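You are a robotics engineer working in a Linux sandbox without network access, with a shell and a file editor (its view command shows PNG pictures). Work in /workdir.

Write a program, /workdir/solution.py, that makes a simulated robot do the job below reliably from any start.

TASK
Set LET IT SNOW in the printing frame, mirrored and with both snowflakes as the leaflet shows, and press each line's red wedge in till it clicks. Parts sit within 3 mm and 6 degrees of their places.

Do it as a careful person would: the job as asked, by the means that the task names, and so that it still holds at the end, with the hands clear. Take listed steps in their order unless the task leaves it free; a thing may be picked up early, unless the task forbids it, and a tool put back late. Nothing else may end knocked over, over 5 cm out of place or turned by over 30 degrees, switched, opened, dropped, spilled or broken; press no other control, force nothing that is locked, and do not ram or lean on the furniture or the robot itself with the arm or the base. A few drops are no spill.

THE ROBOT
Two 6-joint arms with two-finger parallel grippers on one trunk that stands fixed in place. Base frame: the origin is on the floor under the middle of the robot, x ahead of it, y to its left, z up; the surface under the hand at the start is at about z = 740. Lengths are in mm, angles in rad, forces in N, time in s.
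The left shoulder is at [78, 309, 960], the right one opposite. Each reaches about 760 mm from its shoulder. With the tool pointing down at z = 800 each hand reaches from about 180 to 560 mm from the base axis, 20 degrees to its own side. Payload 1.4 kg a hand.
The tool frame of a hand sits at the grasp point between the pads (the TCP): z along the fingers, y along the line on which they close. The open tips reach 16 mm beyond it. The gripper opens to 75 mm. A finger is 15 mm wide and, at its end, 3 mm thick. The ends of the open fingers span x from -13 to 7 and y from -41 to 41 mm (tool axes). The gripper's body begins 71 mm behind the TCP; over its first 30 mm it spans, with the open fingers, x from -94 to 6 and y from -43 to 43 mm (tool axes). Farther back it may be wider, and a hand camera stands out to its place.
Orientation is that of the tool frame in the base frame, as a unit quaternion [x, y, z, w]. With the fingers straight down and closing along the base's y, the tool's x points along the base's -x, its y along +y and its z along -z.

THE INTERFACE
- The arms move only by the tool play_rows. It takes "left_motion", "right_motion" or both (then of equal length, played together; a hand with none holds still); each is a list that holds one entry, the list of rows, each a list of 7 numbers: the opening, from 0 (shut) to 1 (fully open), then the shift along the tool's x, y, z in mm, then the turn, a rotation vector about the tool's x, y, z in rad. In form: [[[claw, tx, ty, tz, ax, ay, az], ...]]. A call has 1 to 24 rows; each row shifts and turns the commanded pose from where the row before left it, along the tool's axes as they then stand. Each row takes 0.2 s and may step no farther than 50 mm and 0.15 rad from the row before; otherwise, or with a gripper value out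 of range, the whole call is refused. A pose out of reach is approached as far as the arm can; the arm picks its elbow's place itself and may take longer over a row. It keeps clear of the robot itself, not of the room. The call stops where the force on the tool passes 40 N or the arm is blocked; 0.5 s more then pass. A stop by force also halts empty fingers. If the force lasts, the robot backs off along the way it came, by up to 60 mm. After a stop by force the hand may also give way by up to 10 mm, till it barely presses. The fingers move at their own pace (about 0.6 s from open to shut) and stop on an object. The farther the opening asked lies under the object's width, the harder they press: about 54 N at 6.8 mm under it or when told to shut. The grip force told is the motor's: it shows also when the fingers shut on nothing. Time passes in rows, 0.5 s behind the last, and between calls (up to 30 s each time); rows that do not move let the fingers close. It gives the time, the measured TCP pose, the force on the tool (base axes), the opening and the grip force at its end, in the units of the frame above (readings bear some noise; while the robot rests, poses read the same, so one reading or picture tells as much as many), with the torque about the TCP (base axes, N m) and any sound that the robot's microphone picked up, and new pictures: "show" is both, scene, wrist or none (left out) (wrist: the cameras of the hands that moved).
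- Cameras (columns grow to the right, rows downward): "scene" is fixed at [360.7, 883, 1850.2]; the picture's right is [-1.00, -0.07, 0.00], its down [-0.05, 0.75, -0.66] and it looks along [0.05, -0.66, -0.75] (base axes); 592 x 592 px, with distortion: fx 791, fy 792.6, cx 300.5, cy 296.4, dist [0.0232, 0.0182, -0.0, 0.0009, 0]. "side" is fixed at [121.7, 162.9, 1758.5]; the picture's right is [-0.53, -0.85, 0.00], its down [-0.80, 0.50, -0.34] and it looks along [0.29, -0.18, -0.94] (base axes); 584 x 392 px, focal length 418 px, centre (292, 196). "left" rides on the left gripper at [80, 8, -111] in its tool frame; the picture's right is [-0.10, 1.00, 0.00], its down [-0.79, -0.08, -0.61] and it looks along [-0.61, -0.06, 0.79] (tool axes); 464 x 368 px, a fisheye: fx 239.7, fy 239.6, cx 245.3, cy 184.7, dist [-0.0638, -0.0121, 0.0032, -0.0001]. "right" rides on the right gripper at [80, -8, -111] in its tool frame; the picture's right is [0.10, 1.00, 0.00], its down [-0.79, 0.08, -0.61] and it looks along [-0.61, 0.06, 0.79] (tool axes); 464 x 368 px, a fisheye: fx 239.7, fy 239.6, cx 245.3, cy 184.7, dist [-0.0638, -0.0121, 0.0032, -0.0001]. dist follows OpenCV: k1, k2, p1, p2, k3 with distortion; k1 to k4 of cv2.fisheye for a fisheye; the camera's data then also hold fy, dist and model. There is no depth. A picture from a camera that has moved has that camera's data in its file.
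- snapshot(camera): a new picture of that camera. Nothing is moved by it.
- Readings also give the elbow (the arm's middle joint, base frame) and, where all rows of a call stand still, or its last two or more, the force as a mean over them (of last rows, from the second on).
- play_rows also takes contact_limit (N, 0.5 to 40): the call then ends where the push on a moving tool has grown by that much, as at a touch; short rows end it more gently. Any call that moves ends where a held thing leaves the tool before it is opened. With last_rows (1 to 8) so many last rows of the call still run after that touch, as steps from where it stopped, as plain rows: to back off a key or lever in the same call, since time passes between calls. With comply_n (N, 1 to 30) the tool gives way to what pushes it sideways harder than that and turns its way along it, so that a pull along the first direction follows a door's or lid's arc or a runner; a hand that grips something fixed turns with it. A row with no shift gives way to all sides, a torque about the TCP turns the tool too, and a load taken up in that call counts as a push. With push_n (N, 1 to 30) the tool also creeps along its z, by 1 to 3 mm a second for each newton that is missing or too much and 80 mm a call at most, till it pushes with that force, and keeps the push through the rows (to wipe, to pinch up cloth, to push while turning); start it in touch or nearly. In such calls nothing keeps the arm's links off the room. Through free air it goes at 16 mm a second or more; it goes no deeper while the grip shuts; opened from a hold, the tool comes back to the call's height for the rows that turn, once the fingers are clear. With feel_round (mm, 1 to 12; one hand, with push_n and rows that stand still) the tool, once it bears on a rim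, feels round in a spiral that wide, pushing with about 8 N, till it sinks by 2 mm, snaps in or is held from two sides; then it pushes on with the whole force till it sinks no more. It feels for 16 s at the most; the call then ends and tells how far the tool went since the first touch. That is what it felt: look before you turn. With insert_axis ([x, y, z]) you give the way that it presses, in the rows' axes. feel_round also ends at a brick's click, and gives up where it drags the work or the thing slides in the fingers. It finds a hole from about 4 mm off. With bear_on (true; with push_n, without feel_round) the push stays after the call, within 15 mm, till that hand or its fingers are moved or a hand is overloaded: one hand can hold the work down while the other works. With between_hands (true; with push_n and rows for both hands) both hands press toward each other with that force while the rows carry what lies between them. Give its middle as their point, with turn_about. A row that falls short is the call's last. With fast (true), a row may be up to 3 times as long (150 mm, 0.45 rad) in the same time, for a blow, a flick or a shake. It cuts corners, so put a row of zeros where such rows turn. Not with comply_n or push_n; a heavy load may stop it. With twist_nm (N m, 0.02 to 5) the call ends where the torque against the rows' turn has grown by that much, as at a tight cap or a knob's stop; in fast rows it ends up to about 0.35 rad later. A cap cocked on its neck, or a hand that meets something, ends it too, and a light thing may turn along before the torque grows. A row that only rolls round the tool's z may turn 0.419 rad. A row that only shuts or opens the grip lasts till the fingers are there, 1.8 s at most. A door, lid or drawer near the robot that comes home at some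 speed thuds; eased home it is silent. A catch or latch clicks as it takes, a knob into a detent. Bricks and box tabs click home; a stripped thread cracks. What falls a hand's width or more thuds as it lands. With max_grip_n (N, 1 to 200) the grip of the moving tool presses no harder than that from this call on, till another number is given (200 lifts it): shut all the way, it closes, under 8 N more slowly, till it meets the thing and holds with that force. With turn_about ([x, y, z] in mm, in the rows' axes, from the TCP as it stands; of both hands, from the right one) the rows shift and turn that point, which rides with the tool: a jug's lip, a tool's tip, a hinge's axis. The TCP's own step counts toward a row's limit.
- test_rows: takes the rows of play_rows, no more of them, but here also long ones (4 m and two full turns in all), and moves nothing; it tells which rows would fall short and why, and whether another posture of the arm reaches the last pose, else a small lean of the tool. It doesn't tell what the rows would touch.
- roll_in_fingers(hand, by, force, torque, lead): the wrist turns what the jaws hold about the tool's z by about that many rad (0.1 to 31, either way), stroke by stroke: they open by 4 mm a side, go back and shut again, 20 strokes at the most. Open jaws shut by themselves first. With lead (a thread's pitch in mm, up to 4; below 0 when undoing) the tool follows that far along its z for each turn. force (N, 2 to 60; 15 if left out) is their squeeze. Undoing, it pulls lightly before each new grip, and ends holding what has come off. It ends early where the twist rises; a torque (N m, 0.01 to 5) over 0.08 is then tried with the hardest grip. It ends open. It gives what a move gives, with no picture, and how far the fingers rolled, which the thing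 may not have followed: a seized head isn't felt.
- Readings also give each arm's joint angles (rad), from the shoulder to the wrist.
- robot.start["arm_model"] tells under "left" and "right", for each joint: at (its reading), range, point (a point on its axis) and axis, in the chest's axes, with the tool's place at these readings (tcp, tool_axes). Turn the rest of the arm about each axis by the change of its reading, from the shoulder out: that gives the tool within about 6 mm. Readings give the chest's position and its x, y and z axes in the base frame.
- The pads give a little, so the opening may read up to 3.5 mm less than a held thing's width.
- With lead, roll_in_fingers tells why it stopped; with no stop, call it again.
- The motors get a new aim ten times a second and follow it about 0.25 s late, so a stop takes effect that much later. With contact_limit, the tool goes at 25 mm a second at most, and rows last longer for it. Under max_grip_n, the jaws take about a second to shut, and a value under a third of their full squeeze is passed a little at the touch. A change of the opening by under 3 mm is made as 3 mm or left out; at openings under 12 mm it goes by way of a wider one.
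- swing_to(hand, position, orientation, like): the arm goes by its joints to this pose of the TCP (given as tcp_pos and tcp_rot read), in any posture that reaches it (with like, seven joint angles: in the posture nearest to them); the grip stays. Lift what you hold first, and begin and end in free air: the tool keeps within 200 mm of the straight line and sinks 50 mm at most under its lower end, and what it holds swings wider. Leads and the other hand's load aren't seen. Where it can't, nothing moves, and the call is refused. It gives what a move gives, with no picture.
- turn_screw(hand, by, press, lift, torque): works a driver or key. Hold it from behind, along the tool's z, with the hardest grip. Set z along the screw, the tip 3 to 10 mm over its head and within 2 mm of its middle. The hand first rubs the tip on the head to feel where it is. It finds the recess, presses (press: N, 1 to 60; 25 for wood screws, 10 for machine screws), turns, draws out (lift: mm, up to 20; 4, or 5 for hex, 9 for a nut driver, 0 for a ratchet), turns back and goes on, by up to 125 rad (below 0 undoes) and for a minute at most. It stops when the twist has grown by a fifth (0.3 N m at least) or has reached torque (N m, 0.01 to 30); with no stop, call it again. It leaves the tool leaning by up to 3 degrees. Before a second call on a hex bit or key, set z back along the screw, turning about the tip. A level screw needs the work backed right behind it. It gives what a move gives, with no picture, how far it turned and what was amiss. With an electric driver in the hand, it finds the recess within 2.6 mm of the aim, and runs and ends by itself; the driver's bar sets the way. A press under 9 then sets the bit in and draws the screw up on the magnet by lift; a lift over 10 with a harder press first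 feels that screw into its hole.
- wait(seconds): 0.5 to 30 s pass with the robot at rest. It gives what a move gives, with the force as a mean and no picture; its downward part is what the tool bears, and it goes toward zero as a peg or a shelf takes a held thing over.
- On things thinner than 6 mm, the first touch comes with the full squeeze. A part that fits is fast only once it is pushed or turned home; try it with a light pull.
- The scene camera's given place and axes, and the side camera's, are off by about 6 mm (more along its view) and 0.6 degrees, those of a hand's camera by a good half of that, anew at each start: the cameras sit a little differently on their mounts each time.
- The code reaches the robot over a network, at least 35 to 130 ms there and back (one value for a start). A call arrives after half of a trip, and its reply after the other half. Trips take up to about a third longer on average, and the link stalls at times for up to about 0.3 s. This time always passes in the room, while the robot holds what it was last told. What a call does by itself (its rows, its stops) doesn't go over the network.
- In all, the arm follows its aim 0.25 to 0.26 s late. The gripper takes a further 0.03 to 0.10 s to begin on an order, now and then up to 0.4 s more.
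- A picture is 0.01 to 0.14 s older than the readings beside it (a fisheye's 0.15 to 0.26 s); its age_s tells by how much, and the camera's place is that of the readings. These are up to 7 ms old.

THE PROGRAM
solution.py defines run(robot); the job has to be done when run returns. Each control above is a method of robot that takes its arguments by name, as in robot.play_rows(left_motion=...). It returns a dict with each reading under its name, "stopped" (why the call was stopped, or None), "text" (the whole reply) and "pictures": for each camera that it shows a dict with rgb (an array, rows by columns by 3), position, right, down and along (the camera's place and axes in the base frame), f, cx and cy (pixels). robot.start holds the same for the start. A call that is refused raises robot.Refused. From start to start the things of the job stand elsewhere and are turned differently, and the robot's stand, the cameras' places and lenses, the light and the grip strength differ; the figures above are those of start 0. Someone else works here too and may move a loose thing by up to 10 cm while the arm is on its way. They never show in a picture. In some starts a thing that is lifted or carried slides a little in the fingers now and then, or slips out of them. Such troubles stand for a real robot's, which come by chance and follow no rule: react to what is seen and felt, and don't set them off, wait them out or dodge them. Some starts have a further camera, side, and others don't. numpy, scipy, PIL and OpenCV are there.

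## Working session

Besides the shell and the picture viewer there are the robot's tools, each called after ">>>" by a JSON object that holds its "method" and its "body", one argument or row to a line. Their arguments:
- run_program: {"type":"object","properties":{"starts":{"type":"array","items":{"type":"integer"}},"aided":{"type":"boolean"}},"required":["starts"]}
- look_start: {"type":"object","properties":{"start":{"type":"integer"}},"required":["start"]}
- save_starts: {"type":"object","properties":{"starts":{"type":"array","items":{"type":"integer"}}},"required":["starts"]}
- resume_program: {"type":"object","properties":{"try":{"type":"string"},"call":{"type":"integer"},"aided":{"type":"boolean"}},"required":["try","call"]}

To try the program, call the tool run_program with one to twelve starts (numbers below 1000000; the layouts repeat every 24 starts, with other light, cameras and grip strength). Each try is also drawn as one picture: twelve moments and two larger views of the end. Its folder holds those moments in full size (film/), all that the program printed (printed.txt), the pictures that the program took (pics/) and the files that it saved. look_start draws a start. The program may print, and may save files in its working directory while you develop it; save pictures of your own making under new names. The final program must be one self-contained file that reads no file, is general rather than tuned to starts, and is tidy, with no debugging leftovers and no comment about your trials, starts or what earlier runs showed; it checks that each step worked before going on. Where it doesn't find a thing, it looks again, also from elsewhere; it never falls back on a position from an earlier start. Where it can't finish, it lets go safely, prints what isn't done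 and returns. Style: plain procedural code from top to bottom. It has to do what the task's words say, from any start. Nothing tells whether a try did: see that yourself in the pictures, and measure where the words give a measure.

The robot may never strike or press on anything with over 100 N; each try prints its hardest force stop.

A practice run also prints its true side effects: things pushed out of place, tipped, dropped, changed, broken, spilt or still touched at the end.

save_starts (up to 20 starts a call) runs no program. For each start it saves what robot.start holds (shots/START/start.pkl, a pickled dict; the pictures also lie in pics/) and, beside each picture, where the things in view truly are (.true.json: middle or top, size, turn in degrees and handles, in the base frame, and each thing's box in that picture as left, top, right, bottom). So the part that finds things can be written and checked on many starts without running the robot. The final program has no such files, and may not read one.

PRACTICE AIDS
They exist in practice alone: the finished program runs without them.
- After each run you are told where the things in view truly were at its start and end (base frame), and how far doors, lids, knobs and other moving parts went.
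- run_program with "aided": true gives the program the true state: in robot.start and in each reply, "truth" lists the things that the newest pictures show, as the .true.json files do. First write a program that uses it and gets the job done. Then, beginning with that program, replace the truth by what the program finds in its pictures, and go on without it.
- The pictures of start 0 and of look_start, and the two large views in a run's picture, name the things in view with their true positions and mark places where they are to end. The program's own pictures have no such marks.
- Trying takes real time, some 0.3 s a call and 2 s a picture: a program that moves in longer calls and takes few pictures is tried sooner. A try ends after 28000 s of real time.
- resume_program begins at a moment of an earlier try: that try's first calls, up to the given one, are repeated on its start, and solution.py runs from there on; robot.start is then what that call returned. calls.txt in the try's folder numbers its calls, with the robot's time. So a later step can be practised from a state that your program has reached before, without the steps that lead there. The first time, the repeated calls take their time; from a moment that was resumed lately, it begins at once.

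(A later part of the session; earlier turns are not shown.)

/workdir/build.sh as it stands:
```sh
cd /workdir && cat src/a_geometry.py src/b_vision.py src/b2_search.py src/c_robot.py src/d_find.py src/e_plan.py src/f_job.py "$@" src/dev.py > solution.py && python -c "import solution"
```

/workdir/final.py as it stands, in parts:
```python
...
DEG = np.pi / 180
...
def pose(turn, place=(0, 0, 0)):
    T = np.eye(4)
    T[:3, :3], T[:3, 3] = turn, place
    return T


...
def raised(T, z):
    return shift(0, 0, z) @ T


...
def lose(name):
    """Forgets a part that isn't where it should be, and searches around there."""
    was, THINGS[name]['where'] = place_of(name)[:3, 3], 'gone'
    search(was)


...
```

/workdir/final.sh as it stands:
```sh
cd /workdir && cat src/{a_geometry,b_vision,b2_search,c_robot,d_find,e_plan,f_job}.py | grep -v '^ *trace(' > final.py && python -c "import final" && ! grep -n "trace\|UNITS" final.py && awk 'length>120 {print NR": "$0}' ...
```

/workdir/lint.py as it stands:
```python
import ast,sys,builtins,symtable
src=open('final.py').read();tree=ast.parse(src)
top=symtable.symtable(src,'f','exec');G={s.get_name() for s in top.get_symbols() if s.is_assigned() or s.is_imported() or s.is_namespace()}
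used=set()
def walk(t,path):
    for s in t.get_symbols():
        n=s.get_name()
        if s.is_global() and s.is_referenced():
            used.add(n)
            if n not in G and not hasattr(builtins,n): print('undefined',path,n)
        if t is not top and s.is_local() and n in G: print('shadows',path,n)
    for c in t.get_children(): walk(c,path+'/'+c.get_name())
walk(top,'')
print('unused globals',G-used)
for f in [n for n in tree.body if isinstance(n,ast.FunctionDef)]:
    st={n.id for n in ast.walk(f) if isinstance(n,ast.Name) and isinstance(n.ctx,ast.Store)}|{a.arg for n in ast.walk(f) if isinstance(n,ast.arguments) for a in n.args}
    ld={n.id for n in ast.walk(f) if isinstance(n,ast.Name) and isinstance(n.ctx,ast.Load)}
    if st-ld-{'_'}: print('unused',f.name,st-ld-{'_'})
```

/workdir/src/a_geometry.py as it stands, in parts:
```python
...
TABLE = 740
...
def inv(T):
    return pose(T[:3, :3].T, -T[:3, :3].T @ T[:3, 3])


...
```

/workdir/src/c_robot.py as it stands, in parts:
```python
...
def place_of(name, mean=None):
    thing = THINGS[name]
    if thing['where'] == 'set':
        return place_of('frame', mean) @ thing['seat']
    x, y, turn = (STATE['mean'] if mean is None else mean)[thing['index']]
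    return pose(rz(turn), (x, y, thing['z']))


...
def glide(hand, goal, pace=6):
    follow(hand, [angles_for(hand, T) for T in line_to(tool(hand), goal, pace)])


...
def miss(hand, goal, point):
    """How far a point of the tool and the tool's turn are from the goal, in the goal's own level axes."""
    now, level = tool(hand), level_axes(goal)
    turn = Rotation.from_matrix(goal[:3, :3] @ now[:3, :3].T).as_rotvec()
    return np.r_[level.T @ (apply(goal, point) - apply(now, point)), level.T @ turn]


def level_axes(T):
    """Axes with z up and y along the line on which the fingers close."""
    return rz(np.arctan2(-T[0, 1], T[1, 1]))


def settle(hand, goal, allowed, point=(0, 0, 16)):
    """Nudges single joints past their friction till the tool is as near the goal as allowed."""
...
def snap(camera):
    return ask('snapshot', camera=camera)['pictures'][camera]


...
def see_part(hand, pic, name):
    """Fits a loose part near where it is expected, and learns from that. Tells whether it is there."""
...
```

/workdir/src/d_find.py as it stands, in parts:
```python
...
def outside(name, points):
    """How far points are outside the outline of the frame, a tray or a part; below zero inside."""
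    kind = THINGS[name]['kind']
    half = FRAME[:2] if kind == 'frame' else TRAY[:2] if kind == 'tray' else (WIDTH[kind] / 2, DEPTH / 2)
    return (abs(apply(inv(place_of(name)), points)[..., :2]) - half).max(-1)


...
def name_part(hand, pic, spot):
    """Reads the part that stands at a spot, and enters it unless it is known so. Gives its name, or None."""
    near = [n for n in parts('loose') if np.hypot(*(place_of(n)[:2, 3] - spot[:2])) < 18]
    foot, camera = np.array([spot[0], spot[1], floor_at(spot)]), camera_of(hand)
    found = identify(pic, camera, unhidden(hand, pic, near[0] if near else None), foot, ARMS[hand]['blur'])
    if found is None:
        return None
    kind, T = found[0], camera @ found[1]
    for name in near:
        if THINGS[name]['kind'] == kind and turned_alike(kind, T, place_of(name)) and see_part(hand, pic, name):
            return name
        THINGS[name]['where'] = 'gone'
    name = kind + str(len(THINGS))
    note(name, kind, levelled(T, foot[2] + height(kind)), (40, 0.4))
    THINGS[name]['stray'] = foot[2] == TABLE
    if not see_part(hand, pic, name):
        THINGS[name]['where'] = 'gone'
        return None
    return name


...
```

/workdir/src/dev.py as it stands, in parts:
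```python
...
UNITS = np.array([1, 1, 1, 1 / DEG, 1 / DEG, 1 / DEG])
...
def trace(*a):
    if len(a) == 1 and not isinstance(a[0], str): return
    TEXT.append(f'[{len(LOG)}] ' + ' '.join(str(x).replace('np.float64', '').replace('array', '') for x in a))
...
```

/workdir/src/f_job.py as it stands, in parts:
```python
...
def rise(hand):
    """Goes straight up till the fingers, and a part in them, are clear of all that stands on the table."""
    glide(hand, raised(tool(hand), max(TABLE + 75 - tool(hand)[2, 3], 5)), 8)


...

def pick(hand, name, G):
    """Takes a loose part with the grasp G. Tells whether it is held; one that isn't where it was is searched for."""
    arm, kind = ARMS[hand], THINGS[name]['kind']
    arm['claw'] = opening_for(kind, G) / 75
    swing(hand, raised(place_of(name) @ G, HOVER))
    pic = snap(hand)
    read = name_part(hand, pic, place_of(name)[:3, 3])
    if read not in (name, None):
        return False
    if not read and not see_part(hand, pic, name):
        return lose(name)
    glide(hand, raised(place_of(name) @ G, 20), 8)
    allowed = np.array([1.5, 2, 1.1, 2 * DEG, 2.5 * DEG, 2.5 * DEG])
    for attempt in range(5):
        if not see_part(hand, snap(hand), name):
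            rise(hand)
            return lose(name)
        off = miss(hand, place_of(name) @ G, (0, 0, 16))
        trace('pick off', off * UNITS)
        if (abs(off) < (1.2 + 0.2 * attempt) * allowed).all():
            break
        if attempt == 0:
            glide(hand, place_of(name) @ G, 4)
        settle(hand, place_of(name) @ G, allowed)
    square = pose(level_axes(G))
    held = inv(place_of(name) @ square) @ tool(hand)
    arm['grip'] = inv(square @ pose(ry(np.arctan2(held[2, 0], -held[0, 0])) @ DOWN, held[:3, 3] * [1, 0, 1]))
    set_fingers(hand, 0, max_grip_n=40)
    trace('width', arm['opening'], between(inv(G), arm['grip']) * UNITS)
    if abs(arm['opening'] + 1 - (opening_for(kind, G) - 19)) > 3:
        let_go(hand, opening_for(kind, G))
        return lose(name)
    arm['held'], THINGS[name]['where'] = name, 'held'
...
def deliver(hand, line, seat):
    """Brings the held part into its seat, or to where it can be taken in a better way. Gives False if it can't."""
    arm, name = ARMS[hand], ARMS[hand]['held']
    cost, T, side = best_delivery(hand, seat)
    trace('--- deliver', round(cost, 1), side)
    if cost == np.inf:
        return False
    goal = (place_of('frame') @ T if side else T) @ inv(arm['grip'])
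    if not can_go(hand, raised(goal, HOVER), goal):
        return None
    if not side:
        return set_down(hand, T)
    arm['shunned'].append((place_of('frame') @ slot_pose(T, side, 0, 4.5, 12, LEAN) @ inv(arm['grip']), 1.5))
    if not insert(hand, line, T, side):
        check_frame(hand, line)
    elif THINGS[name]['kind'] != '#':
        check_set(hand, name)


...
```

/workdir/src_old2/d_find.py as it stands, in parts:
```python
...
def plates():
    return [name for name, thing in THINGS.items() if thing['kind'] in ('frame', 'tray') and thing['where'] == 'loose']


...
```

```bash
cd /workdir && cp -r src src_old3 && python - <<'E'
import re
p='src/f_job.py'; s=open(p).read()
s=s.replace("""        if attempt == 0:
            glide(hand, place_of(name) @ G, 4)
        settle(hand, place_of(name) @ G, allowed)
    square""","""        if abs(off[:3]).max() > 3.5:
            glide(hand, place_of(name) @ G, 4)
        settle(hand, place_of(name) @ G, allowed)
    else:
        trace('RETRY pick')
        rise(hand)
        return False
    square""")
s=s.replace("""@ inv(arm['grip']), 1.5))""","""@ inv(arm['grip']), 2.5))""")
open(p,'w').write(s)
p='src/d_find.py'; s=open(p).read()
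s=s.replace("""THINGS[name]['stray'] = foot[2] == TABLE""","""THINGS[name]['stray'] = all(outside(tray, spot) > 0 for tray in plates() if tray != 'frame')""")
open(p,'w').write(s)
E
diff -r src src_old3; bash build.sh; cat src/a_geometry.py | head -70; cat sb.sh
```

```text
diff -r src/d_find.py src_old3/d_find.py
80c80
<     THINGS[name]['stray'] = all(outside(tray, spot) > 0 for tray in plates() if tray != 'frame')
---
>     THINGS[name]['stray'] = foot[2] == TABLE
diff -r src/f_job.py src_old3/f_job.py
40c40
<         if abs(off[:3]).max() > 3.5:
---
>         if attempt == 0:
43,46d42
<     else:
<         trace('RETRY pick')
<         rise(hand)
<         return False
343c339
<     arm['shunned'].append((place_of('frame') @ slot_pose(T, side, 0, 4.5, 12, LEAN) @ inv(arm['grip']), 2.5))
---
>     arm['shunned'].append((place_of('frame') @ slot_pose(T, side, 0, 4.5, 12, LEAN) @ inv(arm['grip']), 1.5))
"""Sets LET IT SNOW in the printing frame and locks each line with its wedge.

Lengths are in mm and angles in rad; poses are 4 x 4 matrices. The hand cameras find the frame, the trays and the
parts by matching their shapes. A Kalman filter learns from those sightings how far each arm is from its readings.
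"""
import cv2
import numpy as np
from scipy.ndimage import gaussian_filter1d
from scipy.spatial.transform import Rotation

DEG = np.pi / 180

# ---------------------------------------------------------------- the job and its things

# Each line from its first place to its last: '*' is a snowflake, '_' the space and '#' the wedge.
LINES = ('LET_IT#', '*SNOW*#')
WIDTH = {'L': 16, 'E': 17, 'T': 18, 'I': 12, 'S': 18, 'N': 19, 'O': 20, 'W': 26, 'H': 19, 'A': 20,
         '*': 22, '_': 13, '#': 14}
ONE_WAY_UP = 'LETWA'
DEPTH = 24
RELIEF = 2.3
# A wedge's foot is so much narrower on each side, and tapers over that height.
TAPER = (2.6, 6)

# The frame's and the trays' origins are in the middle of their tops. Lines run from the frame's +x to its -x.
TABLE = 740
FRAME = (95, 57.5, 17)
SLOT_Y = (24, -24)
SLOT_END = (55.15, 71.45)
SLOT_SIDE = 12.3
SLOT_DEPTH = 11
TRAY = (95, 105, 9)
TRAY_RIM = 4
TRAY_DEPTH = 5


def height(kind):
    """A part's height without its raised sign. Its origin is in the middle of that top face."""
    return 19.5 if kind in '_#' else 20.5


# ---------------------------------------------------------------- poses

def rx(a):
    c, s = np.cos(a), np.sin(a)
    return np.array([[1, 0, 0], [0, c, -s], [0, s, c]])


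def ry(a):
    c, s = np.cos(a), np.sin(a)
    return np.array([[c, 0, s], [0, 1, 0], [-s, 0, c]])


def rz(a):
    c, s = np.cos(a), np.sin(a)
    return np.array([[c, -s, 0], [s, c, 0], [0, 0, 1]])


def pose(turn, place=(0, 0, 0)):
    T = np.eye(4)
    T[:3, :3], T[:3, 3] = turn, place
    return T


def shift(x, y, z):
    return pose(np.eye(3), (x, y, z))


def raised(T, z):
    return shift(0, 0, z) @ T
for d in runs/$1_*; do echo -n "$d picks $(grep -c '===== pick' $d/trace.txt): "
grep -E "RETRY|STOP|REPLY|SLID|UNSEEN|Trace|Error|dragged|= slide|= back|None None" $d/trace.txt | sed -e 's/===== //' -e 's/  */ /g' -e "s/REPLY None//" -e "s/\['heard: snap'\]/snap/" -e 's/hand would fall short.*/short/' | cut -c1-90 | head -${2:-24} | tr '\n' ';'; echo; done
```

```bash
cd /workdir && python - <<'E'
p='src/f_job.py'; s=open(p).read()
a=s.index("    glide(hand, raised(place_of(name) @ G, 20), 8)")
b=s.index("    square = pose(level_axes(G))")
s=s[:a]+"""    if not close_in(hand, name, G):
        rise(hand)
        return lose(name)
"""+s[b:]
s=s.replace('''def pick(hand, name, G):''','''def close_in(hand, name, G):
    """Lowers the open fingers around a part while watching it. Tells whether they have got to the grasp G."""
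    allowed = np.array([1.5, 2, 1.1, 2 * DEG, 2.5 * DEG, 2.5 * DEG])
    glide(hand, raised(place_of(name) @ G, 20), 8)
    for attempt in range(5):
        if not see_part(hand, snap(hand), name):
            break
        off = miss(hand, place_of(name) @ G, (0, 0, 16))
        trace('pick off', off * UNITS)
        if (abs(off) < (1.2 + 0.2 * attempt) * allowed).all():
            return True
        if abs(off[:3]).max() > 3.5:
            glide(hand, place_of(name) @ G, 4)
        settle(hand, place_of(name) @ G, allowed)
    trace('RETRY pick')
    return False


def pick(hand, name, G):''')
open(p,'w').write(s)
E
sed -n 18,62p src/f_job.py; bash build.sh; bash final.sh; python lint.py
```

```text
def close_in(hand, name, G):
    """Lowers the open fingers around a part while watching it. Tells whether they have got to the grasp G."""
    allowed = np.array([1.5, 2, 1.1, 2 * DEG, 2.5 * DEG, 2.5 * DEG])
    glide(hand, raised(place_of(name) @ G, 20), 8)
    for attempt in range(5):
        if not see_part(hand, snap(hand), name):
            break
        off = miss(hand, place_of(name) @ G, (0, 0, 16))
        trace('pick off', off * UNITS)
        if (abs(off) < (1.2 + 0.2 * attempt) * allowed).all():
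            return True
        if abs(off[:3]).max() > 3.5:
            glide(hand, place_of(name) @ G, 4)
        settle(hand, place_of(name) @ G, allowed)
    trace('RETRY pick')
    return False


def pick(hand, name, G):
    """Takes a loose part with the grasp G. Tells whether it is held; one that isn't where it was is searched for."""
    arm, kind = ARMS[hand], THINGS[name]['kind']
    arm['claw'] = opening_for(kind, G) / 75
    swing(hand, raised(place_of(name) @ G, HOVER))
    pic = snap(hand)
    read = name_part(hand, pic, place_of(name)[:3, 3])
    if read not in (name, None):
        return False
    if not read and not see_part(hand, pic, name):
        return lose(name)
    if not close_in(hand, name, G):
        rise(hand)
        return lose(name)
    square = pose(level_axes(G))
    held = inv(place_of(name) @ square) @ tool(hand)
    arm['grip'] = inv(square @ pose(ry(np.arctan2(held[2, 0], -held[0, 0])) @ DOWN, held[:3, 3] * [1, 0, 1]))
    set_fingers(hand, 0, max_grip_n=40)
    trace('width', arm['opening'], between(inv(G), arm['grip']) * UNITS)
    if abs(arm['opening'] + 1 - (opening_for(kind, G) - 19)) > 3:
        let_go(hand, opening_for(kind, G))
        return lose(name)
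    arm['held'], THINGS[name]['where'] = name, 'held'
    rise(hand)
    return True

1976 final.py
shadows /height kind
shadows /shift x
shadows /shift y
shadows /shift z
shadows /raised z
shadows /inverse x
shadows /inverse y
shadows /inverse z
shadows /project x
shadows /project y
shadows /project z
shadows /finger_outline side
shadows /finger_outline y
shadows /clear_view side
shadows /rectangle y
shadows /rectangle z
shadows /hollows kind
shadows /hollows y
shadows /plate_edges kind
shadows /plate_edges x
shadows /plate_edges y
shadows /plate_edges z
shadows /cast_plate kind
shadows /cast_plate x
shadows /cast_plate y
shadows /cast_plate z
shadows /match_edges kind
shadows /fit_plate kind
shadows /strokes kind
shadows /strokes x
shadows /strokes y
shadows /draw_sign kind
shadows /part_corners kind
shadows /part_corners x
shadows /part_corners y
shadows /part_corners z
shadows /draw_part kind
shadows /draw_part side
shadows /draw_part x
shadows /draw_part y
shadows /likeness_map kind
shadows /slide_part kind
shadows /fit_part kind
shadows /table_map z
shadows /find_plates kind
shadows /find_plates y
shadows /find_plates x
shadows /share_shown kind
shadows /turned_alike kind
shadows /identify kind
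shadows /identify/slide kind
shadows /identify/genexpr kind
shadows /identify/genexpr kind
shadows /identify/genexpr kind
shadows /angles x
shadows /readings_for x
shadows /note kind
shadows /place_of x
shadows /place_of y
shadows /expect kind
shadows /track_part kind
shadows /levelled z
shadows /outside kind
shadows /find_plate kind
shadows /name_part kind
shadows /look_at tilt
shadows /likely_plates kind
shadows /survey kind
shadows /comb kind
shadows /comb x
shadows /comb y
shadows /grasp quarters
shadows /grasp tilt
shadows /opening_for kind
shadows /seat_of x
shadows /seat_of/genexpr kind
shadows /low_edge side
shadows /slot_pose side
shadows /overhang kind
shadows /seat_costs kind
shadows /seat_costs side
shadows /resting_places kind
shadows /resting_places x
shadows /resting_places y
shadows /crowding side
shadows /best_pick kind
shadows /hardship x
shadows /hardship y
shadows /slide_steps x
shadows /slide_steps y
shadows /pinches x
shadows /pinches y
shadows /pinches quarters
shadows /pick kind
shadows /set_down kind
shadows /insert side
shadows /insert kind
shadows /fetch kind
shadows /deliver side
shadows /set_part kind
unused globals {'grasp', 'draw_sign', 'run'}
```

>>> {"method": "run_program", "body": {
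  "starts": [48,84,86,87,88,89,90,91,92,93,94,95]
}}

```text
start 48: the program ran to its end; ended at 900 s after 481 calls; force stops 0; side effects: none; picture: runs/022_start48/film.png
truly, at the start (base frame, mm): printing frame middle [549.0, 32.0, 748.0], turned 3.0 degrees; letter l block middle [446.0, -175.0, 756.0], turned -76.0 degrees; letter e block middle [527.0, 266.0, 756.0], turned 91.0 degrees; letter t block middle [417.0, -301.0, 756.0], turned -73.0 degrees; blank space block middle [466.0, 207.0, 754.0], turned -85.0 degrees; letter i block middle [587.0, 326.0, 756.0], turned 6.0 degrees; letter t block middle [401.0, -247.0, 756.0], turned -71.0 degrees; snowflake block middle [530.0, 210.0, 756.0], turned -88.0 degrees; letter s block middle [523.0, -211.0, 756.0], turned 104.0 degrees; letter n block middle [523.0, 322.0, 756.0], turned -90.0 degrees; letter o block middle [385.0, -194.0, 756.0], turned -75.0 degrees; letter w block middle [590.0, 270.0, 756.0], turned 4.0 degrees; snowflake block middle [462.0, -229.0, 756.0], turned -71.0 degrees; locking wedge middle [539.0, -264.0, 754.0], turned -73.0 degrees; locking wedge middle [463.0, 263.0, 754.0], turned -87.0 degrees; shallow type tray middle [462.0, -229.0, 744.0], turned -73.0 degrees
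truly, at the end (base frame, mm): printing frame middle [549.0, 32.0, 748.0], turned 3.0 degrees; letter l block middle [595.0, 58.0, 758.0], turned 3.0 degrees; letter e block middle [579.0, 57.0, 758.0], turned 3.0 degrees; letter t block middle [516.0, 54.0, 758.0], turned 3.0 degrees; blank space block middle [545.0, 55.0, 756.0], turned 3.0 degrees; letter i block middle [533.0, 55.0, 758.0], turned 3.0 degrees; letter t block middle [561.0, 56.0, 758.0], turned 3.0 degrees; snowflake block middle [611.0, 11.0, 758.0], turned 3.0 degrees; letter s block middle [591.0, 10.0, 758.0], turned -177.0 degrees; letter n block middle [573.0, 9.0, 758.0], turned 3.0 degrees; letter o block middle [553.0, 8.0, 758.0], turned -177.0 degrees; letter w block middle [530.0, 7.0, 758.0], turned 3.0 degrees; snowflake block middle [505.0, 5.0, 758.0], turned 4.0 degrees; locking wedge middle [486.0, 5.0, 756.0], turned 2.0 degrees; locking wedge middle [500.0, 53.0, 756.0], turned 3.0 degrees; gate post middle [485.0, 535.0, 772.0], turned -90.0 degrees
calls 481 cpu 142 {'test_rows': 37, 'play_rows': 549, 'snapshot': 139}

start 84: the program ran to its end; ended at 946 s after 551 calls; force stops 0; side effects: none; picture: runs/022_start84/film.png
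truly, at the start (base frame, mm): printing frame middle [506.0, 14.0, 748.0], turned 105.0 degrees; letter l block middle [467.0, -185.0, 756.0], turned -106.0 degrees; letter e block middle [461.0, 273.0, 756.0], turned 78.0 degrees; letter t block middle [380.0, -280.0, 756.0], turned -102.0 degrees; blank space block middle [388.0, 230.0, 754.0], turned -98.0 degrees; letter i block middle [535.0, 317.0, 756.0], turned -8.0 degrees; letter t block middle [392.0, -225.0, 756.0], turned -100.0 degrees; snowflake block middle [451.0, 218.0, 756.0], turned -102.0 degrees; letter s block middle [517.0, -254.0, 756.0], turned 74.0 degrees; letter n block middle [472.0, 328.0, 756.0], turned -103.0 degrees; letter o block middle [405.0, -171.0, 756.0], turned -104.0 degrees; letter w block middle [524.0, 262.0, 756.0], turned -10.0 degrees; snowflake block middle [455.0, -240.0, 756.0], turned -100.0 degrees; locking wedge middle [505.0, -308.0, 754.0], turned -103.0 degrees; locking wedge middle [399.0, 285.0, 754.0], turned -101.0 degrees; letter a block middle [514.0, 207.0, 756.0], turned -99.0 degrees
truly, at the end (base frame, mm): printing frame middle [506.0, 14.0, 748.0], turned 105.0 degrees; letter l block middle [471.0, 54.0, 758.0], turned 105.0 degrees; letter e block middle [475.0, 38.0, 758.0], turned 105.0 degrees; letter t block middle [491.0, -21.0, 758.0], turned 105.0 degrees; blank space block middle [483.0, 6.0, 756.0], turned 105.0 degrees; letter i block middle [487.0, -6.0, 758.0], turned -75.0 degrees; letter t block middle [480.0, 21.0, 758.0], turned 105.0 degrees; snowflake block middle [514.0, 79.0, 758.0], turned 105.0 degrees; letter s block middle [519.0, 60.0, 758.0], turned 105.0 degrees; letter n block middle [524.0, 42.0, 758.0],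 turned 105.0 degrees; letter o block middle [529.0, 24.0, 758.0], turned 105.0 degrees; letter w block middle [535.0, 1.0, 758.0], turned 105.0 degrees; snowflake block middle [541.0, -22.0, 758.0], turned 105.0 degrees; locking wedge middle [495.0, -38.0, 756.0], turned -75.0 degrees; locking wedge middle [546.0, -41.0, 756.0], turned 105.0 degrees; shallow type tray middle [462.0, 273.0, 744.0], turned -101.0 degrees
calls 551 cpu 127 {'test_rows': 26, 'play_rows': 628, 'snapshot': 146}

start 86: the program ran to its end; ended at 917 s after 512 calls; force stops 0; side effects: none; picture: runs/022_start86/film.png
truly, at the start (base frame, mm): printing frame middle [464.0, 62.0, 748.0], turned 57.0 degrees; letter l block middle [402.0, -132.0, 756.0], turned -101.0 degrees; letter e block middle [442.0, 302.0, 756.0], turned 85.0 degrees; letter t block middle [323.0, -234.0, 756.0], turned -98.0 degrees; blank space block middle [374.0, 250.0, 754.0], turned -91.0 degrees; letter i block middle [509.0, 354.0, 756.0], turned 0.0 degrees; letter t block middle [331.0, -179.0, 756.0], turned -96.0 degrees; snowflake block middle [438.0, 246.0, 756.0], turned -95.0 degrees; letter s block middle [458.0, -196.0, 756.0], turned 79.0 degrees; letter n block middle [445.0, 358.0, 756.0], turned -96.0 degrees; letter o block middle [339.0, -123.0, 756.0], turned -99.0 degrees; letter w block middle [506.0, 298.0, 756.0], turned -3.0 degrees; snowflake block middle [394.0, -188.0, 756.0], turned -95.0 degrees; locking wedge middle [450.0, -252.0, 754.0], turned -98.0 degrees; locking wedge middle [378.0, 306.0, 754.0], turned -93.0 degrees; shallow type tray middle [394.0, -188.0, 744.0], turned -98.0 degrees
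truly, at the end (base frame, mm): printing frame middle [464.0, 62.0, 748.0], turned 57.0 degrees; letter l block middle [469.0, 114.0, 758.0], turned 57.0 degrees; letter e block middle [460.0, 101.0, 758.0], turned 57.0 degrees; letter t block middle [427.0, 49.0, 758.0], turned 58.0 degrees; blank space block middle [443.0, 73.0, 756.0], turned 57.0 degrees; letter i block middle [436.0, 62.0, 758.0], turned -122.0 degrees; letter t block middle [451.0, 86.0, 758.0], turned 57.0 degrees; snowflake block middle [517.0, 100.0, 758.0], turned 57.0 degrees; letter s block middle [506.0, 83.0, 758.0], turned -123.0 degrees; letter n block middle [496.0, 68.0, 758.0], turned 57.0 degrees; letter o block middle [486.0, 52.0, 758.0], turned 57.0 degrees; letter w block middle [473.0, 32.0, 758.0], turned 57.0 degrees; snowflake block middle [460.0, 11.0, 758.0], turned -123.0 degrees; locking wedge middle [450.0, -5.0, 756.0], turned -123.0 degrees; locking wedge middle [418.0, 34.0, 756.0], turned 57.0 degrees; shallow type tray middle [442.0, 302.0, 744.0], turned -93.0 degrees
calls 512 cpu 127 {'play_rows': 603, 'snapshot': 146, 'test_rows': 25}

start 87: the program ran to its end; ended at 940 s after 516 calls; force stops 0; side effects: none; picture: runs/022_start87/film.png
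truly, at the start (base frame, mm): printing frame middle [490.0, 27.0, 748.0], turned 89.0 degrees; letter l block middle [501.0, -180.0, 756.0], turned -100.0 degrees; letter e block middle [574.0, 289.0, 756.0], turned 65.0 degrees; letter t block middle [423.0, -283.0, 756.0], turned -97.0 degrees; blank space block middle [493.0, 263.0, 754.0], turned -111.0 degrees; letter i block middle [655.0, 315.0, 756.0], turned -20.0 degrees; letter t block middle [431.0, -227.0, 756.0], turned -95.0 degrees; snowflake block middle [552.0, 238.0, 756.0], turned -115.0 degrees; letter s block middle [557.0, -244.0, 756.0], turned 80.0 degrees; letter n block middle [596.0, 341.0, 756.0], turned -116.0 degrees; letter o block middle [438.0, -172.0, 756.0], turned -99.0 degrees; letter w block middle [633.0, 264.0, 756.0], turned -23.0 degrees; snowflake block middle [494.0, -235.0, 756.0], turned -95.0 degrees; locking wedge middle [550.0, -299.0, 754.0], turned -97.0 degrees; locking wedge middle [515.0, 315.0, 754.0], turned -113.0 degrees; shallow type tray middle [494.0, -235.0, 744.0], turned -97.0 degrees
truly, at the end (base frame, mm): printing frame middle [490.0, 27.0, 748.0], turned 89.0 degrees; letter l block middle [467.0, 74.0, 758.0], turned 89.0 degrees; letter e block middle [466.0, 58.0, 758.0], turned 89.0 degrees; letter t block middle [466.0, 40.0, 758.0], turned 89.0 degrees; blank space block middle [466.0, 25.0, 756.0], turned 89.0 degrees; letter i block middle [466.0, 12.0, 758.0], turned -91.0 degrees; letter t block middle [465.0, -3.0, 758.0], turned 89.0 degrees; snowflake block middle [515.0, 87.0, 758.0], turned 89.0 degrees; letter s block middle [515.0, 67.0, 758.0], turned 89.0 degrees; letter n block middle [515.0, 49.0, 758.0], turned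 89.0 degrees; letter o block middle [514.0, 29.0, 758.0], turned -91.0 degrees; letter w block middle [513.0, 6.0, 758.0], turned 89.0 degrees; snowflake block middle [513.0, -18.0, 758.0], turned -91.0 degrees; locking wedge middle [465.0, -21.0, 756.0], turned -91.0 degrees; locking wedge middle [513.0, -38.0, 756.0], turned 89.0 degrees; shallow type tray middle [494.0, -235.0, 744.0], turned -97.0 degrees
calls 516 cpu 128 {'snapshot': 139, 'test_rows': 24, 'play_rows': 612}

start 88: the program ran to its end; ended at 932 s after 522 calls; force stops 0; side effects: none; picture: runs/022_start88/film.png
truly, at the start (base frame, mm): printing frame middle [566.0, -56.0, 748.0], turned -180.0 degrees; letter l block middle [471.0, -223.0, 756.0], turned -88.0 degrees; letter e block middle [449.0, 148.0, 756.0], turned 104.0 degrees; letter t block middle [417.0, -341.0, 756.0], turned -85.0 degrees; blank space block middle [402.0, 77.0, 754.0], turned -72.0 degrees; letter i block middle [495.0, 219.0, 756.0], turned 19.0 degrees; letter t block middle [412.0, -285.0, 756.0], turned -83.0 degrees; snowflake block middle [464.0, 94.0, 756.0], turned -76.0 degrees; letter s block middle [540.0, -273.0, 756.0], turned 92.0 degrees; letter n block middle [433.0, 202.0, 756.0], turned -77.0 degrees; letter o block middle [407.0, -229.0, 756.0], turned -86.0 degrees; letter w block middle [510.0, 165.0, 756.0], turned 17.0 degrees; snowflake block middle [476.0, -279.0, 756.0], turned -82.0 degrees; locking wedge middle [545.0, -329.0, 754.0], turned -85.0 degrees; locking wedge middle [387.0, 131.0, 754.0], turned -74.0 degrees; gate post middle [485.0, 435.0, 772.0], turned -90.0 degrees
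truly, at the end (base frame, mm): printing frame middle [566.0, -56.0, 748.0], turned -180.0 degrees; letter l block middle [519.0, -80.0, 758.0], turned -180.0 degrees; letter e block middle [536.0, -80.0, 758.0], turned -180.0 degrees; letter t block middle [596.0, -80.0, 758.0], turned -180.0 degrees; blank space block middle [569.0, -80.0, 756.0], turned -180.0 degrees; letter i block middle [581.0, -80.0, 758.0], turned 0.0 degrees; letter t block middle [553.0, -80.0, 758.0], turned -180.0 degrees; snowflake block middle [610.0, -31.0, 758.0], turned -180.0 degrees; letter s block middle [525.0, -32.0, 758.0], turned -180.0 degrees; letter n block middle [544.0, -32.0, 758.0], turned 0.0 degrees; letter o block middle [563.0, -32.0, 758.0], turned -180.0 degrees; letter w block middle [586.0, -32.0, 758.0], turned -180.0 degrees; snowflake block middle [506.0, -33.0, 758.0], turned -180.0 degrees; locking wedge middle [614.0, -80.0, 756.0], turned 0.0 degrees; locking wedge middle [630.0, -32.0, 756.0], turned -180.0 degrees; gate post middle [485.0, 435.0, 772.0], turned -90.0 degrees
calls 522 cpu 148 {'play_rows': 588, 'snapshot': 143, 'test_rows': 33}

start 89: the program ran to its end; ended at 777 s after 458 calls; force stops 0; side effects: none; picture: runs/022_start89/film.png
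truly, at the start (base frame, mm): printing frame middle [303.0, -25.0, 748.0], turned -172.0 degrees; letter l block middle [429.0, -197.0, 756.0], turned -100.0 degrees; letter e block middle [369.0, 257.0, 756.0], turned 85.0 degrees; letter t block middle [351.0, -299.0, 756.0], turned -97.0 degrees; blank space block middle [302.0, 205.0, 754.0], turned -91.0 degrees; letter i block middle [437.0, 309.0, 756.0], turned 0.0 degrees; letter t block middle [358.0, -244.0, 756.0], turned -95.0 degrees; snowflake block middle [366.0, 201.0, 756.0], turned -95.0 degrees; letter s block middle [485.0, -260.0, 756.0], turned 80.0 degrees; letter n block middle [373.0, 312.0, 756.0], turned -96.0 degrees; letter o block middle [365.0, -188.0, 756.0], turned -99.0 degrees; letter w block middle [433.0, 253.0, 756.0], turned -3.0 degrees; snowflake block middle [421.0, -252.0, 756.0], turned -95.0 degrees; locking wedge middle [478.0, -316.0, 754.0], turned -97.0 degrees; locking wedge middle [305.0, 260.0, 754.0], turned -93.0 degrees; shallow type tray middle [421.0, -252.0, 744.0], turned -97.0 degrees
truly, at the end (base frame, mm): printing frame middle [303.0, -25.0, 748.0], turned -172.0 degrees; letter l block middle [260.0, -56.0, 758.0], turned -172.0 degrees; letter e block middle [276.0, -53.0, 758.0], turned -172.0 degrees; letter t block middle [336.0, -45.0, 758.0], turned -172.0 degrees; blank space block middle [309.0, -49.0, 756.0], turned 8.0 degrees; letter i block middle [321.0, -47.0, 758.0], turned 8.0 degrees; letter t block middle [293.0, -51.0, 758.0], turned -172.0 degrees; snowflake block middle [343.0, 5.0, 758.0], turned -172.0 degrees; letter s block middle [259.0, -8.0, 758.0], turned -172.0 degrees; letter n block middle [277.0, -5.0, 758.0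], turned -172.0 degrees; letter o block middle [297.0, -2.0, 758.0], turned -172.0 degrees; letter w block middle [320.0, 1.0, 758.0], turned -172.0 degrees; snowflake block middle [240.0, -11.0, 758.0], turned -172.0 degrees; locking wedge middle [354.0, -42.0, 756.0], turned -172.0 degrees; locking wedge middle [363.0, 7.0, 756.0], turned -172.0 degrees; gate post middle [385.0, 535.0, 772.0], turned -90.0 degrees
calls 458 cpu 118 {'play_rows': 507, 'test_rows': 27, 'snapshot': 140}

start 90: the program ran to its end; ended at 733 s after 428 calls; force stops 0; side effects: none; picture: runs/022_start90/film.png
truly, at the start (base frame, mm): printing frame middle [373.0, -8.0, 748.0], turned -22.0 degrees; letter l block middle [314.0, -222.0, 756.0], turned -99.0 degrees; letter e block middle [347.0, 210.0, 756.0], turned 94.0 degrees; letter t block middle [239.0, -328.0, 756.0], turned -95.0 degrees; blank space block middle [289.0, 147.0, 754.0], turned -82.0 degrees; letter i block middle [404.0, 272.0, 756.0], turned 9.0 degrees; letter t block middle [245.0, -272.0, 756.0], turned -93.0 degrees; snowflake block middle [353.0, 154.0, 756.0], turned -85.0 degrees; letter s block middle [372.0, -285.0, 756.0], turned 81.0 degrees; letter n block middle [341.0, 265.0, 756.0], turned -87.0 degrees; letter o block middle [250.0, -216.0, 756.0], turned -97.0 degrees; letter w block middle [410.0, 217.0, 756.0], turned 7.0 degrees; snowflake block middle [309.0, -278.0, 756.0], turned -93.0 degrees; locking wedge middle [367.0, -340.0, 754.0], turned -96.0 degrees; locking wedge middle [283.0, 203.0, 754.0], turned -84.0 degrees; letter h block middle [378.0, -229.0, 756.0], turned -96.0 degrees
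truly, at the end (base frame, mm): printing frame middle [373.0, -8.0, 748.0], turned -22.0 degrees; letter l block middle [426.0, -3.0, 758.0], turned -22.0 degrees; letter e block middle [411.0, 4.0, 758.0], turned -22.0 degrees; letter t block middle [354.0, 26.0, 758.0], turned -21.0 degrees; blank space block middle [380.0, 16.0, 756.0], turned -22.0 degrees; letter i block middle [368.0, 20.0, 758.0], turned -22.0 degrees; letter t block middle [395.0, 10.0, 758.0], turned -22.0 degrees; snowflake block middle [323.0, -14.0, 758.0], turned -22.0 degrees; letter s block middle [402.0, -45.0, 758.0], turned 158.0 degrees; letter n block middle [385.0, -38.0, 758.0], turned -22.0 degrees; letter o block middle [367.0, -31.0, 758.0], turned 158.0 degrees; letter w block middle [346.0, -22.0, 758.0], turned -22.0 degrees; snowflake block middle [421.0, -52.0, 758.0], turned 158.0 degrees; locking wedge middle [338.0, 32.0, 756.0], turned -22.0 degrees; locking wedge middle [305.0, -6.0, 756.0], turned -21.0 degrees; shallow type tray middle [309.0, -278.0, 744.0], turned -96.0 degrees
calls 428 cpu 110 {'play_rows': 471, 'snapshot': 134, 'test_rows': 26}

start 91: the program ran to its end; ended at 777 s after 450 calls; force stops 0; side effects: none; picture: runs/022_start91/film.png
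truly, at the start (base frame, mm): printing frame middle [396.0, -56.0, 748.0], turned -177.0 degrees; letter l block middle [440.0, -210.0, 756.0], turned -106.0 degrees; letter e block middle [368.0, 158.0, 756.0], turned 86.0 degrees; letter t block middle [352.0, -305.0, 756.0], turned -103.0 degrees; blank space block middle [302.0, 105.0, 754.0], turned -90.0 degrees; letter i block middle [434.0, 212.0, 756.0], turned 1.0 degrees; letter t block middle [365.0, -250.0, 756.0], turned -101.0 degrees; snowflake block middle [366.0, 102.0, 756.0], turned -94.0 degrees; letter s block middle [490.0, -279.0, 756.0], turned 74.0 degrees; letter n block middle [371.0, 214.0, 756.0], turned -95.0 degrees; letter o block middle [378.0, -196.0, 756.0], turned -104.0 degrees; letter w block middle [432.0, 156.0, 756.0], turned -1.0 degrees; snowflake block middle [427.0, -265.0, 756.0], turned -101.0 degrees; locking wedge middle [477.0, -334.0, 754.0], turned -103.0 degrees; locking wedge middle [304.0, 161.0, 754.0], turned -92.0 degrees; shallow type tray middle [427.0, -265.0, 744.0], turned -103.0 degrees
truly, at the end (base frame, mm): printing frame middle [396.0, -56.0, 748.0], turned -177.0 degrees; letter l block middle [350.0, -83.0, 758.0], turned -177.0 degrees; letter e block middle [366.0, -81.0, 758.0], turned -177.0 degrees; letter t block middle [427.0, -78.0, 758.0], turned -177.0 degrees; blank space block middle [399.0, -80.0, 756.0], turned -177.0 degrees; letter i block middle [412.0, -79.0, 758.0], turned 3.0 degrees; letter t block middle [384.0, -80.0, 758.0], turned -177.0 degrees; snowflake block middle [438.0, -30.0, 758.0], turned -177.0 degrees; letter s block middle [354.0, -34.0, 758.0], turned 3.0 degrees; letter n block middle [372.0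, -33.0, 758.0], turned -177.0 degrees; letter o block middle [391.0, -32.0, 758.0], turned -177.0 degrees; letter w block middle [414.0, -31.0, 758.0], turned -177.0 degrees; snowflake block middle [334.0, -36.0, 758.0], turned -177.0 degrees; locking wedge middle [445.0, -78.0, 756.0], turned -177.0 degrees; locking wedge middle [458.0, -29.0, 756.0], turned 3.0 degrees; gate post middle [385.0, 435.0, 772.0], turned -90.0 degrees
calls 450 cpu 106 {'snapshot': 133, 'test_rows': 24, 'play_rows': 518}

start 92: the program ran to its end; ended at 917 s after 544 calls; force stops 0; side effects: none; picture: runs/022_start92/film.png
truly, at the start (base frame, mm): printing frame middle [472.0, -23.0, 748.0], turned -145.0 degrees; letter l block middle [452.0, -218.0, 756.0], turned -69.0 degrees; letter e block middle [409.0, 234.0, 756.0], turned 119.0 degrees; letter t block middle [439.0, -347.0, 756.0], turned -66.0 degrees; blank space block middle [382.0, 153.0, 754.0], turned -57.0 degrees; letter i block middle [435.0, 315.0, 756.0], turned 34.0 degrees; letter t block middle [416.0, -296.0, 756.0], turned -64.0 degrees; snowflake block middle [437.0, 186.0, 756.0], turned -61.0 degrees; letter s block middle [533.0, -244.0, 756.0], turned 111.0 degrees; letter n block middle [380.0, 282.0, 756.0], turned -62.0 degrees; letter o block middle [393.0, -244.0, 756.0], turned -68.0 degrees; letter w block middle [464.0, 267.0, 756.0], turned 31.0 degrees; snowflake block middle [475.0, -270.0, 756.0], turned -64.0 degrees; locking wedge middle [556.0, -295.0, 754.0], turned -66.0 degrees; locking wedge middle [354.0, 202.0, 754.0], turned -59.0 degrees; shallow type tray middle [475.0, -270.0, 744.0], turned -66.0 degrees
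truly, at the end (base frame, mm): printing frame middle [472.0, -23.0, 748.0], turned -145.0 degrees; letter l block middle [447.0, -70.0, 758.0], turned -145.0 degrees; letter e block middle [460.0, -61.0, 758.0], turned -145.0 degrees; letter t block middle [510.0, -26.0, 758.0], turned -145.0 degrees; blank space block middle [487.0, -42.0, 756.0], turned -145.0 degrees; letter i block middle [498.0, -34.0, 758.0], turned 35.0 degrees; letter t block middle [475.0, -51.0, 758.0], turned -145.0 degrees; snowflake block middle [494.0, 22.0, 758.0], turned -145.0 degrees; letter s block middle [425.0, -27.0, 758.0], turned -145.0 degrees; letter n block middle [440.0, -16.0, 758.0], turned -145.0 degrees; letter o block middle [456.0, -6.0, 758.0], turned 35.0 degrees; letter w block middle [475.0, 8.0, 758.0], turned -145.0 degrees; snowflake block middle [409.0, -38.0, 758.0], turned 35.0 degrees; locking wedge middle [525.0, -16.0, 756.0], turned 35.0 degrees; locking wedge middle [511.0, 33.0, 756.0], turned -144.0 degrees; gate post middle [435.0, 485.0, 772.0], turned -90.0 degrees
calls 544 cpu 125 {'snapshot': 155, 'play_rows': 607, 'test_rows': 31}

start 93: the program ran to its end; ended at 778 s after 447 calls; force stops 0; side effects: none; picture: runs/022_start93/film.png
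truly, at the start (base frame, mm): printing frame middle [413.0, -26.0, 748.0], turned -4.0 degrees; letter l block middle [359.0, -222.0, 756.0], turned -63.0 degrees; letter e block middle [343.0, 211.0, 756.0], turned 64.0 degrees; letter t block middle [359.0, -351.0, 756.0], turned -60.0 degrees; blank space block middle [261.0, 186.0, 754.0], turned -112.0 degrees; letter i block middle [424.0, 235.0, 756.0], turned -22.0 degrees; letter t block middle [331.0, -302.0, 756.0], turned -58.0 degrees; snowflake block middle [319.0, 160.0, 756.0], turned -116.0 degrees; letter s block middle [443.0, -239.0, 756.0], turned 117.0 degrees; letter n block middle [366.0, 262.0, 756.0], turned -117.0 degrees; letter o block middle [304.0, -254.0, 756.0], turned -62.0 degrees; letter w block middle [401.0, 184.0, 756.0], turned -24.0 degrees; snowflake block middle [387.0, -271.0, 756.0], turned -58.0 degrees; locking wedge middle [470.0, -288.0, 754.0], turned -60.0 degrees; locking wedge middle [284.0, 237.0, 754.0], turned -115.0 degrees; letter h block middle [415.0, -190.0, 756.0], turned -60.0 degrees
truly, at the end (base frame, mm): printing frame middle [413.0, -26.0, 748.0], turned -4.0 degrees; letter l block middle [462.0, -5.0, 758.0], turned -4.0 degrees; letter e block middle [446.0, -4.0, 758.0], turned -4.0 degrees; letter t block middle [386.0, 0.0, 758.0], turned -4.0 degrees; blank space block middle [413.0, -2.0, 756.0], turned 176.0 degrees; letter i block middle [400.0, -1.0, 758.0], turned -4.0 degrees; letter t block middle [428.0, -2.0, 758.0], turned -4.0 degrees; snowflake block middle [368.0, -47.0, 758.0], turned 175.0 degrees; letter s block middle [452.0, -53.0, 758.0], turned 176.0 degrees; letter n block middle [434.0, -51.0, 758.0], turned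 176.0 degrees; letter o block middle [415.0, -50.0, 758.0], turned -4.0 degrees; letter w block middle [392.0, -48.0, 758.0], turned -5.0 degrees; snowflake block middle [472.0, -54.0, 758.0], turned -4.0 degrees; locking wedge middle [367.0, 2.0, 756.0], turned -5.0 degrees; locking wedge middle [348.0, -45.0, 756.0], turned -5.0 degrees; shallow type tray middle [387.0, -271.0, 744.0], turned -60.0 degrees
calls 447 cpu 115 {'play_rows': 519, 'snapshot': 131, 'test_rows': 29}

start 94: the program ran to its end; ended at 1103 s after 645 calls; force stops 0; side effects: none; picture: runs/022_start94/film.png
truly, at the start (base frame, mm): printing frame middle [646.0, 35.0, 748.0], turned -26.0 degrees; letter l block middle [520.0, -162.0, 756.0], turned -68.0 degrees; letter e block middle [575.0, 288.0, 756.0], turned 90.0 degrees; letter t block middle [509.0, -290.0, 756.0], turned -65.0 degrees; blank space block middle [513.0, 229.0, 754.0], turned -86.0 degrees; letter i block middle [637.0, 346.0, 756.0], turned 5.0 degrees; letter t block middle [486.0, -240.0, 756.0], turned -63.0 degrees; snowflake block middle [577.0, 232.0, 756.0], turned -90.0 degrees; letter s block middle [602.0, -186.0, 756.0], turned 112.0 degrees; letter n block middle [573.0, 344.0, 756.0], turned -91.0 degrees; letter o block middle [462.0, -189.0, 756.0], turned -66.0 degrees; letter w block middle [639.0, 290.0, 756.0], turned 3.0 degrees; snowflake block middle [544.0, -213.0, 756.0], turned -63.0 degrees; locking wedge middle [625.0, -236.0, 754.0], turned -65.0 degrees; locking wedge middle [511.0, 285.0, 754.0], turned -88.0 degrees; snowman hat middle [455.0, 655.0, 746.0], turned -90.0 degrees
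truly, at the end (base frame, mm): printing frame middle [517.0, 89.0, 748.0], turned -25.0 degrees; letter l block middle [570.0, 91.0, 758.0], turned -25.0 degrees; letter e block middle [555.0, 98.0, 758.0], turned -25.0 degrees; letter t block middle [500.0, 124.0, 758.0], turned -25.0 degrees; blank space block middle [525.0, 112.0, 756.0], turned -25.0 degrees; letter i block middle [514.0, 117.0, 758.0], turned -25.0 degrees; letter t block middle [539.0, 105.0, 758.0], turned -25.0 degrees; snowflake block middle [562.0, 42.0, 758.0], turned -25.0 degrees; letter s block middle [544.0, 51.0, 758.0], turned 155.0 degrees; letter n block middle [528.0, 58.0, 758.0], turned 155.0 degrees; letter o block middle [510.0, 66.0, 758.0], turned -25.0 degrees; letter w block middle [489.0, 76.0, 758.0], turned -25.0 degrees; snowflake block middle [466.0, 86.0, 758.0], turned -25.0 degrees; locking wedge middle [449.0, 94.0, 756.0], turned 155.0 degrees; locking wedge middle [484.0, 131.0, 756.0], turned 155.0 degrees; shallow type tray middle [575.0, 288.0, 744.0], turned -88.0 degrees
calls 645 cpu 131 {'play_rows': 708, 'test_rows': 31, 'snapshot': 169}

start 95: the program ran to its end; ended at 779 s after 443 calls; force stops 0; side effects: none; picture: runs/022_start95/film.png
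truly, at the start (base frame, mm): printing frame middle [357.0, -60.0, 748.0], turned 177.0 degrees; letter l block middle [435.0, -284.0, 756.0], turned -112.0 degrees; letter e block middle [416.0, 159.0, 756.0], turned 101.0 degrees; letter t block middle [338.0, -369.0, 756.0], turned -109.0 degrees; blank space block middle [366.0, 90.0, 754.0], turned -75.0 degrees; letter i block middle [467.0, 227.0, 756.0], turned 15.0 degrees; letter t block middle [356.0, -316.0, 756.0], turned -106.0 degrees; snowflake block middle [429.0, 104.0, 756.0], turned -79.0 degrees; letter s block middle [477.0, -357.0, 756.0], turned 68.0 degrees; letter n block middle [404.0, 214.0, 756.0], turned -80.0 degrees; letter o block middle [374.0, -263.0, 756.0], turned -110.0 degrees; letter w block middle [479.0, 173.0, 756.0], turned 13.0 degrees; snowflake block middle [417.0, -337.0, 756.0], turned -106.0 degrees; locking wedge middle [459.0, -410.0, 754.0], turned -109.0 degrees; locking wedge middle [354.0, 145.0, 754.0], turned -78.0 degrees; gate post middle [435.0, 435.0, 772.0], turned -90.0 degrees
truly, at the end (base frame, mm): printing frame middle [357.0, -60.0, 748.0], turned 177.0 degrees; letter l block middle [308.0, -82.0, 758.0], turned 177.0 degrees; letter e block middle [325.0, -82.0, 758.0], turned 177.0 degrees; letter t block middle [385.0, -86.0, 758.0], turned 177.0 degrees; blank space block middle [358.0, -84.0, 756.0], turned -3.0 degrees; letter i block middle [370.0, -85.0, 758.0], turned -3.0 degrees; letter t block middle [342.0, -83.0, 758.0], turned 177.0 degrees; snowflake block middle [402.0, -38.0, 758.0], turned -3.0 degrees; letter s block middle [317.0, -34.0, 758.0], turned 177.0 degrees; letter n block middle [336.0, -35.0, 758.0],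 turned -3.0 degrees; letter o block middle [355.0, -36.0, 758.0], turned 177.0 degrees; letter w block middle [378.0, -37.0, 758.0], turned 177.0 degrees; snowflake block middle [298.0, -32.0, 758.0], turned 177.0 degrees; locking wedge middle [403.0, -87.0, 756.0], turned 177.0 degrees; locking wedge middle [422.0, -40.0, 756.0], turned -3.0 degrees; gate post middle [435.0, 435.0, 772.0], turned -90.0 degrees
calls 443 cpu 108 {'play_rows': 506, 'snapshot': 134, 'test_rows': 24}
```

```bash
cd /workdir && bash sb.sh 022 30; cat runs/022_start94/printed.txt; grep -l "Not done" runs/022_*/printed.txt
```

```text
runs/022_start48 picks 16: [161] RETRY pick;[275]  snap;[475]  snap;
runs/022_start84 picks 19: [234] SLID 3.0;[272]  snap;[545]  snap;
runs/022_start86 picks 17: [287]  snap;[507]  snap;
runs/022_start87 picks 17: [287]  snap;[510]  snap;
runs/022_start88 picks 18: [298]  snap;[516]  snap;
runs/022_start89 picks 15: [157] RETRY;[254]  snap;[453]  snap;
runs/022_start90 picks 14: [241]  snap;[423]  snap;
runs/022_start91 picks 15: [236]  snap;[444]  snap;
runs/022_start92 picks 19: [342]  snap;[383] SLID 1.7;[538]  snap;
runs/022_start93 picks 14: [68] SLID 2.1;[241]  snap;[286] SLID 2.0;[441]  snap;
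runs/022_start94 picks 21: [77] slide frame left [-170.19 -15.33 0. 0. 0. 0. ] [0.63];[90] dragged 23.0 [ 5.9 -2.1 -8.6] [24.66 2.33 6.03 0.37 -5.22 0.83];[357]  snap;[640]  snap;
runs/022_start95 picks 15: [234]  snap;[437]  snap;
calls 645 cpu 131 {'play_rows': 708, 'test_rows': 31, 'snapshot': 169}
```

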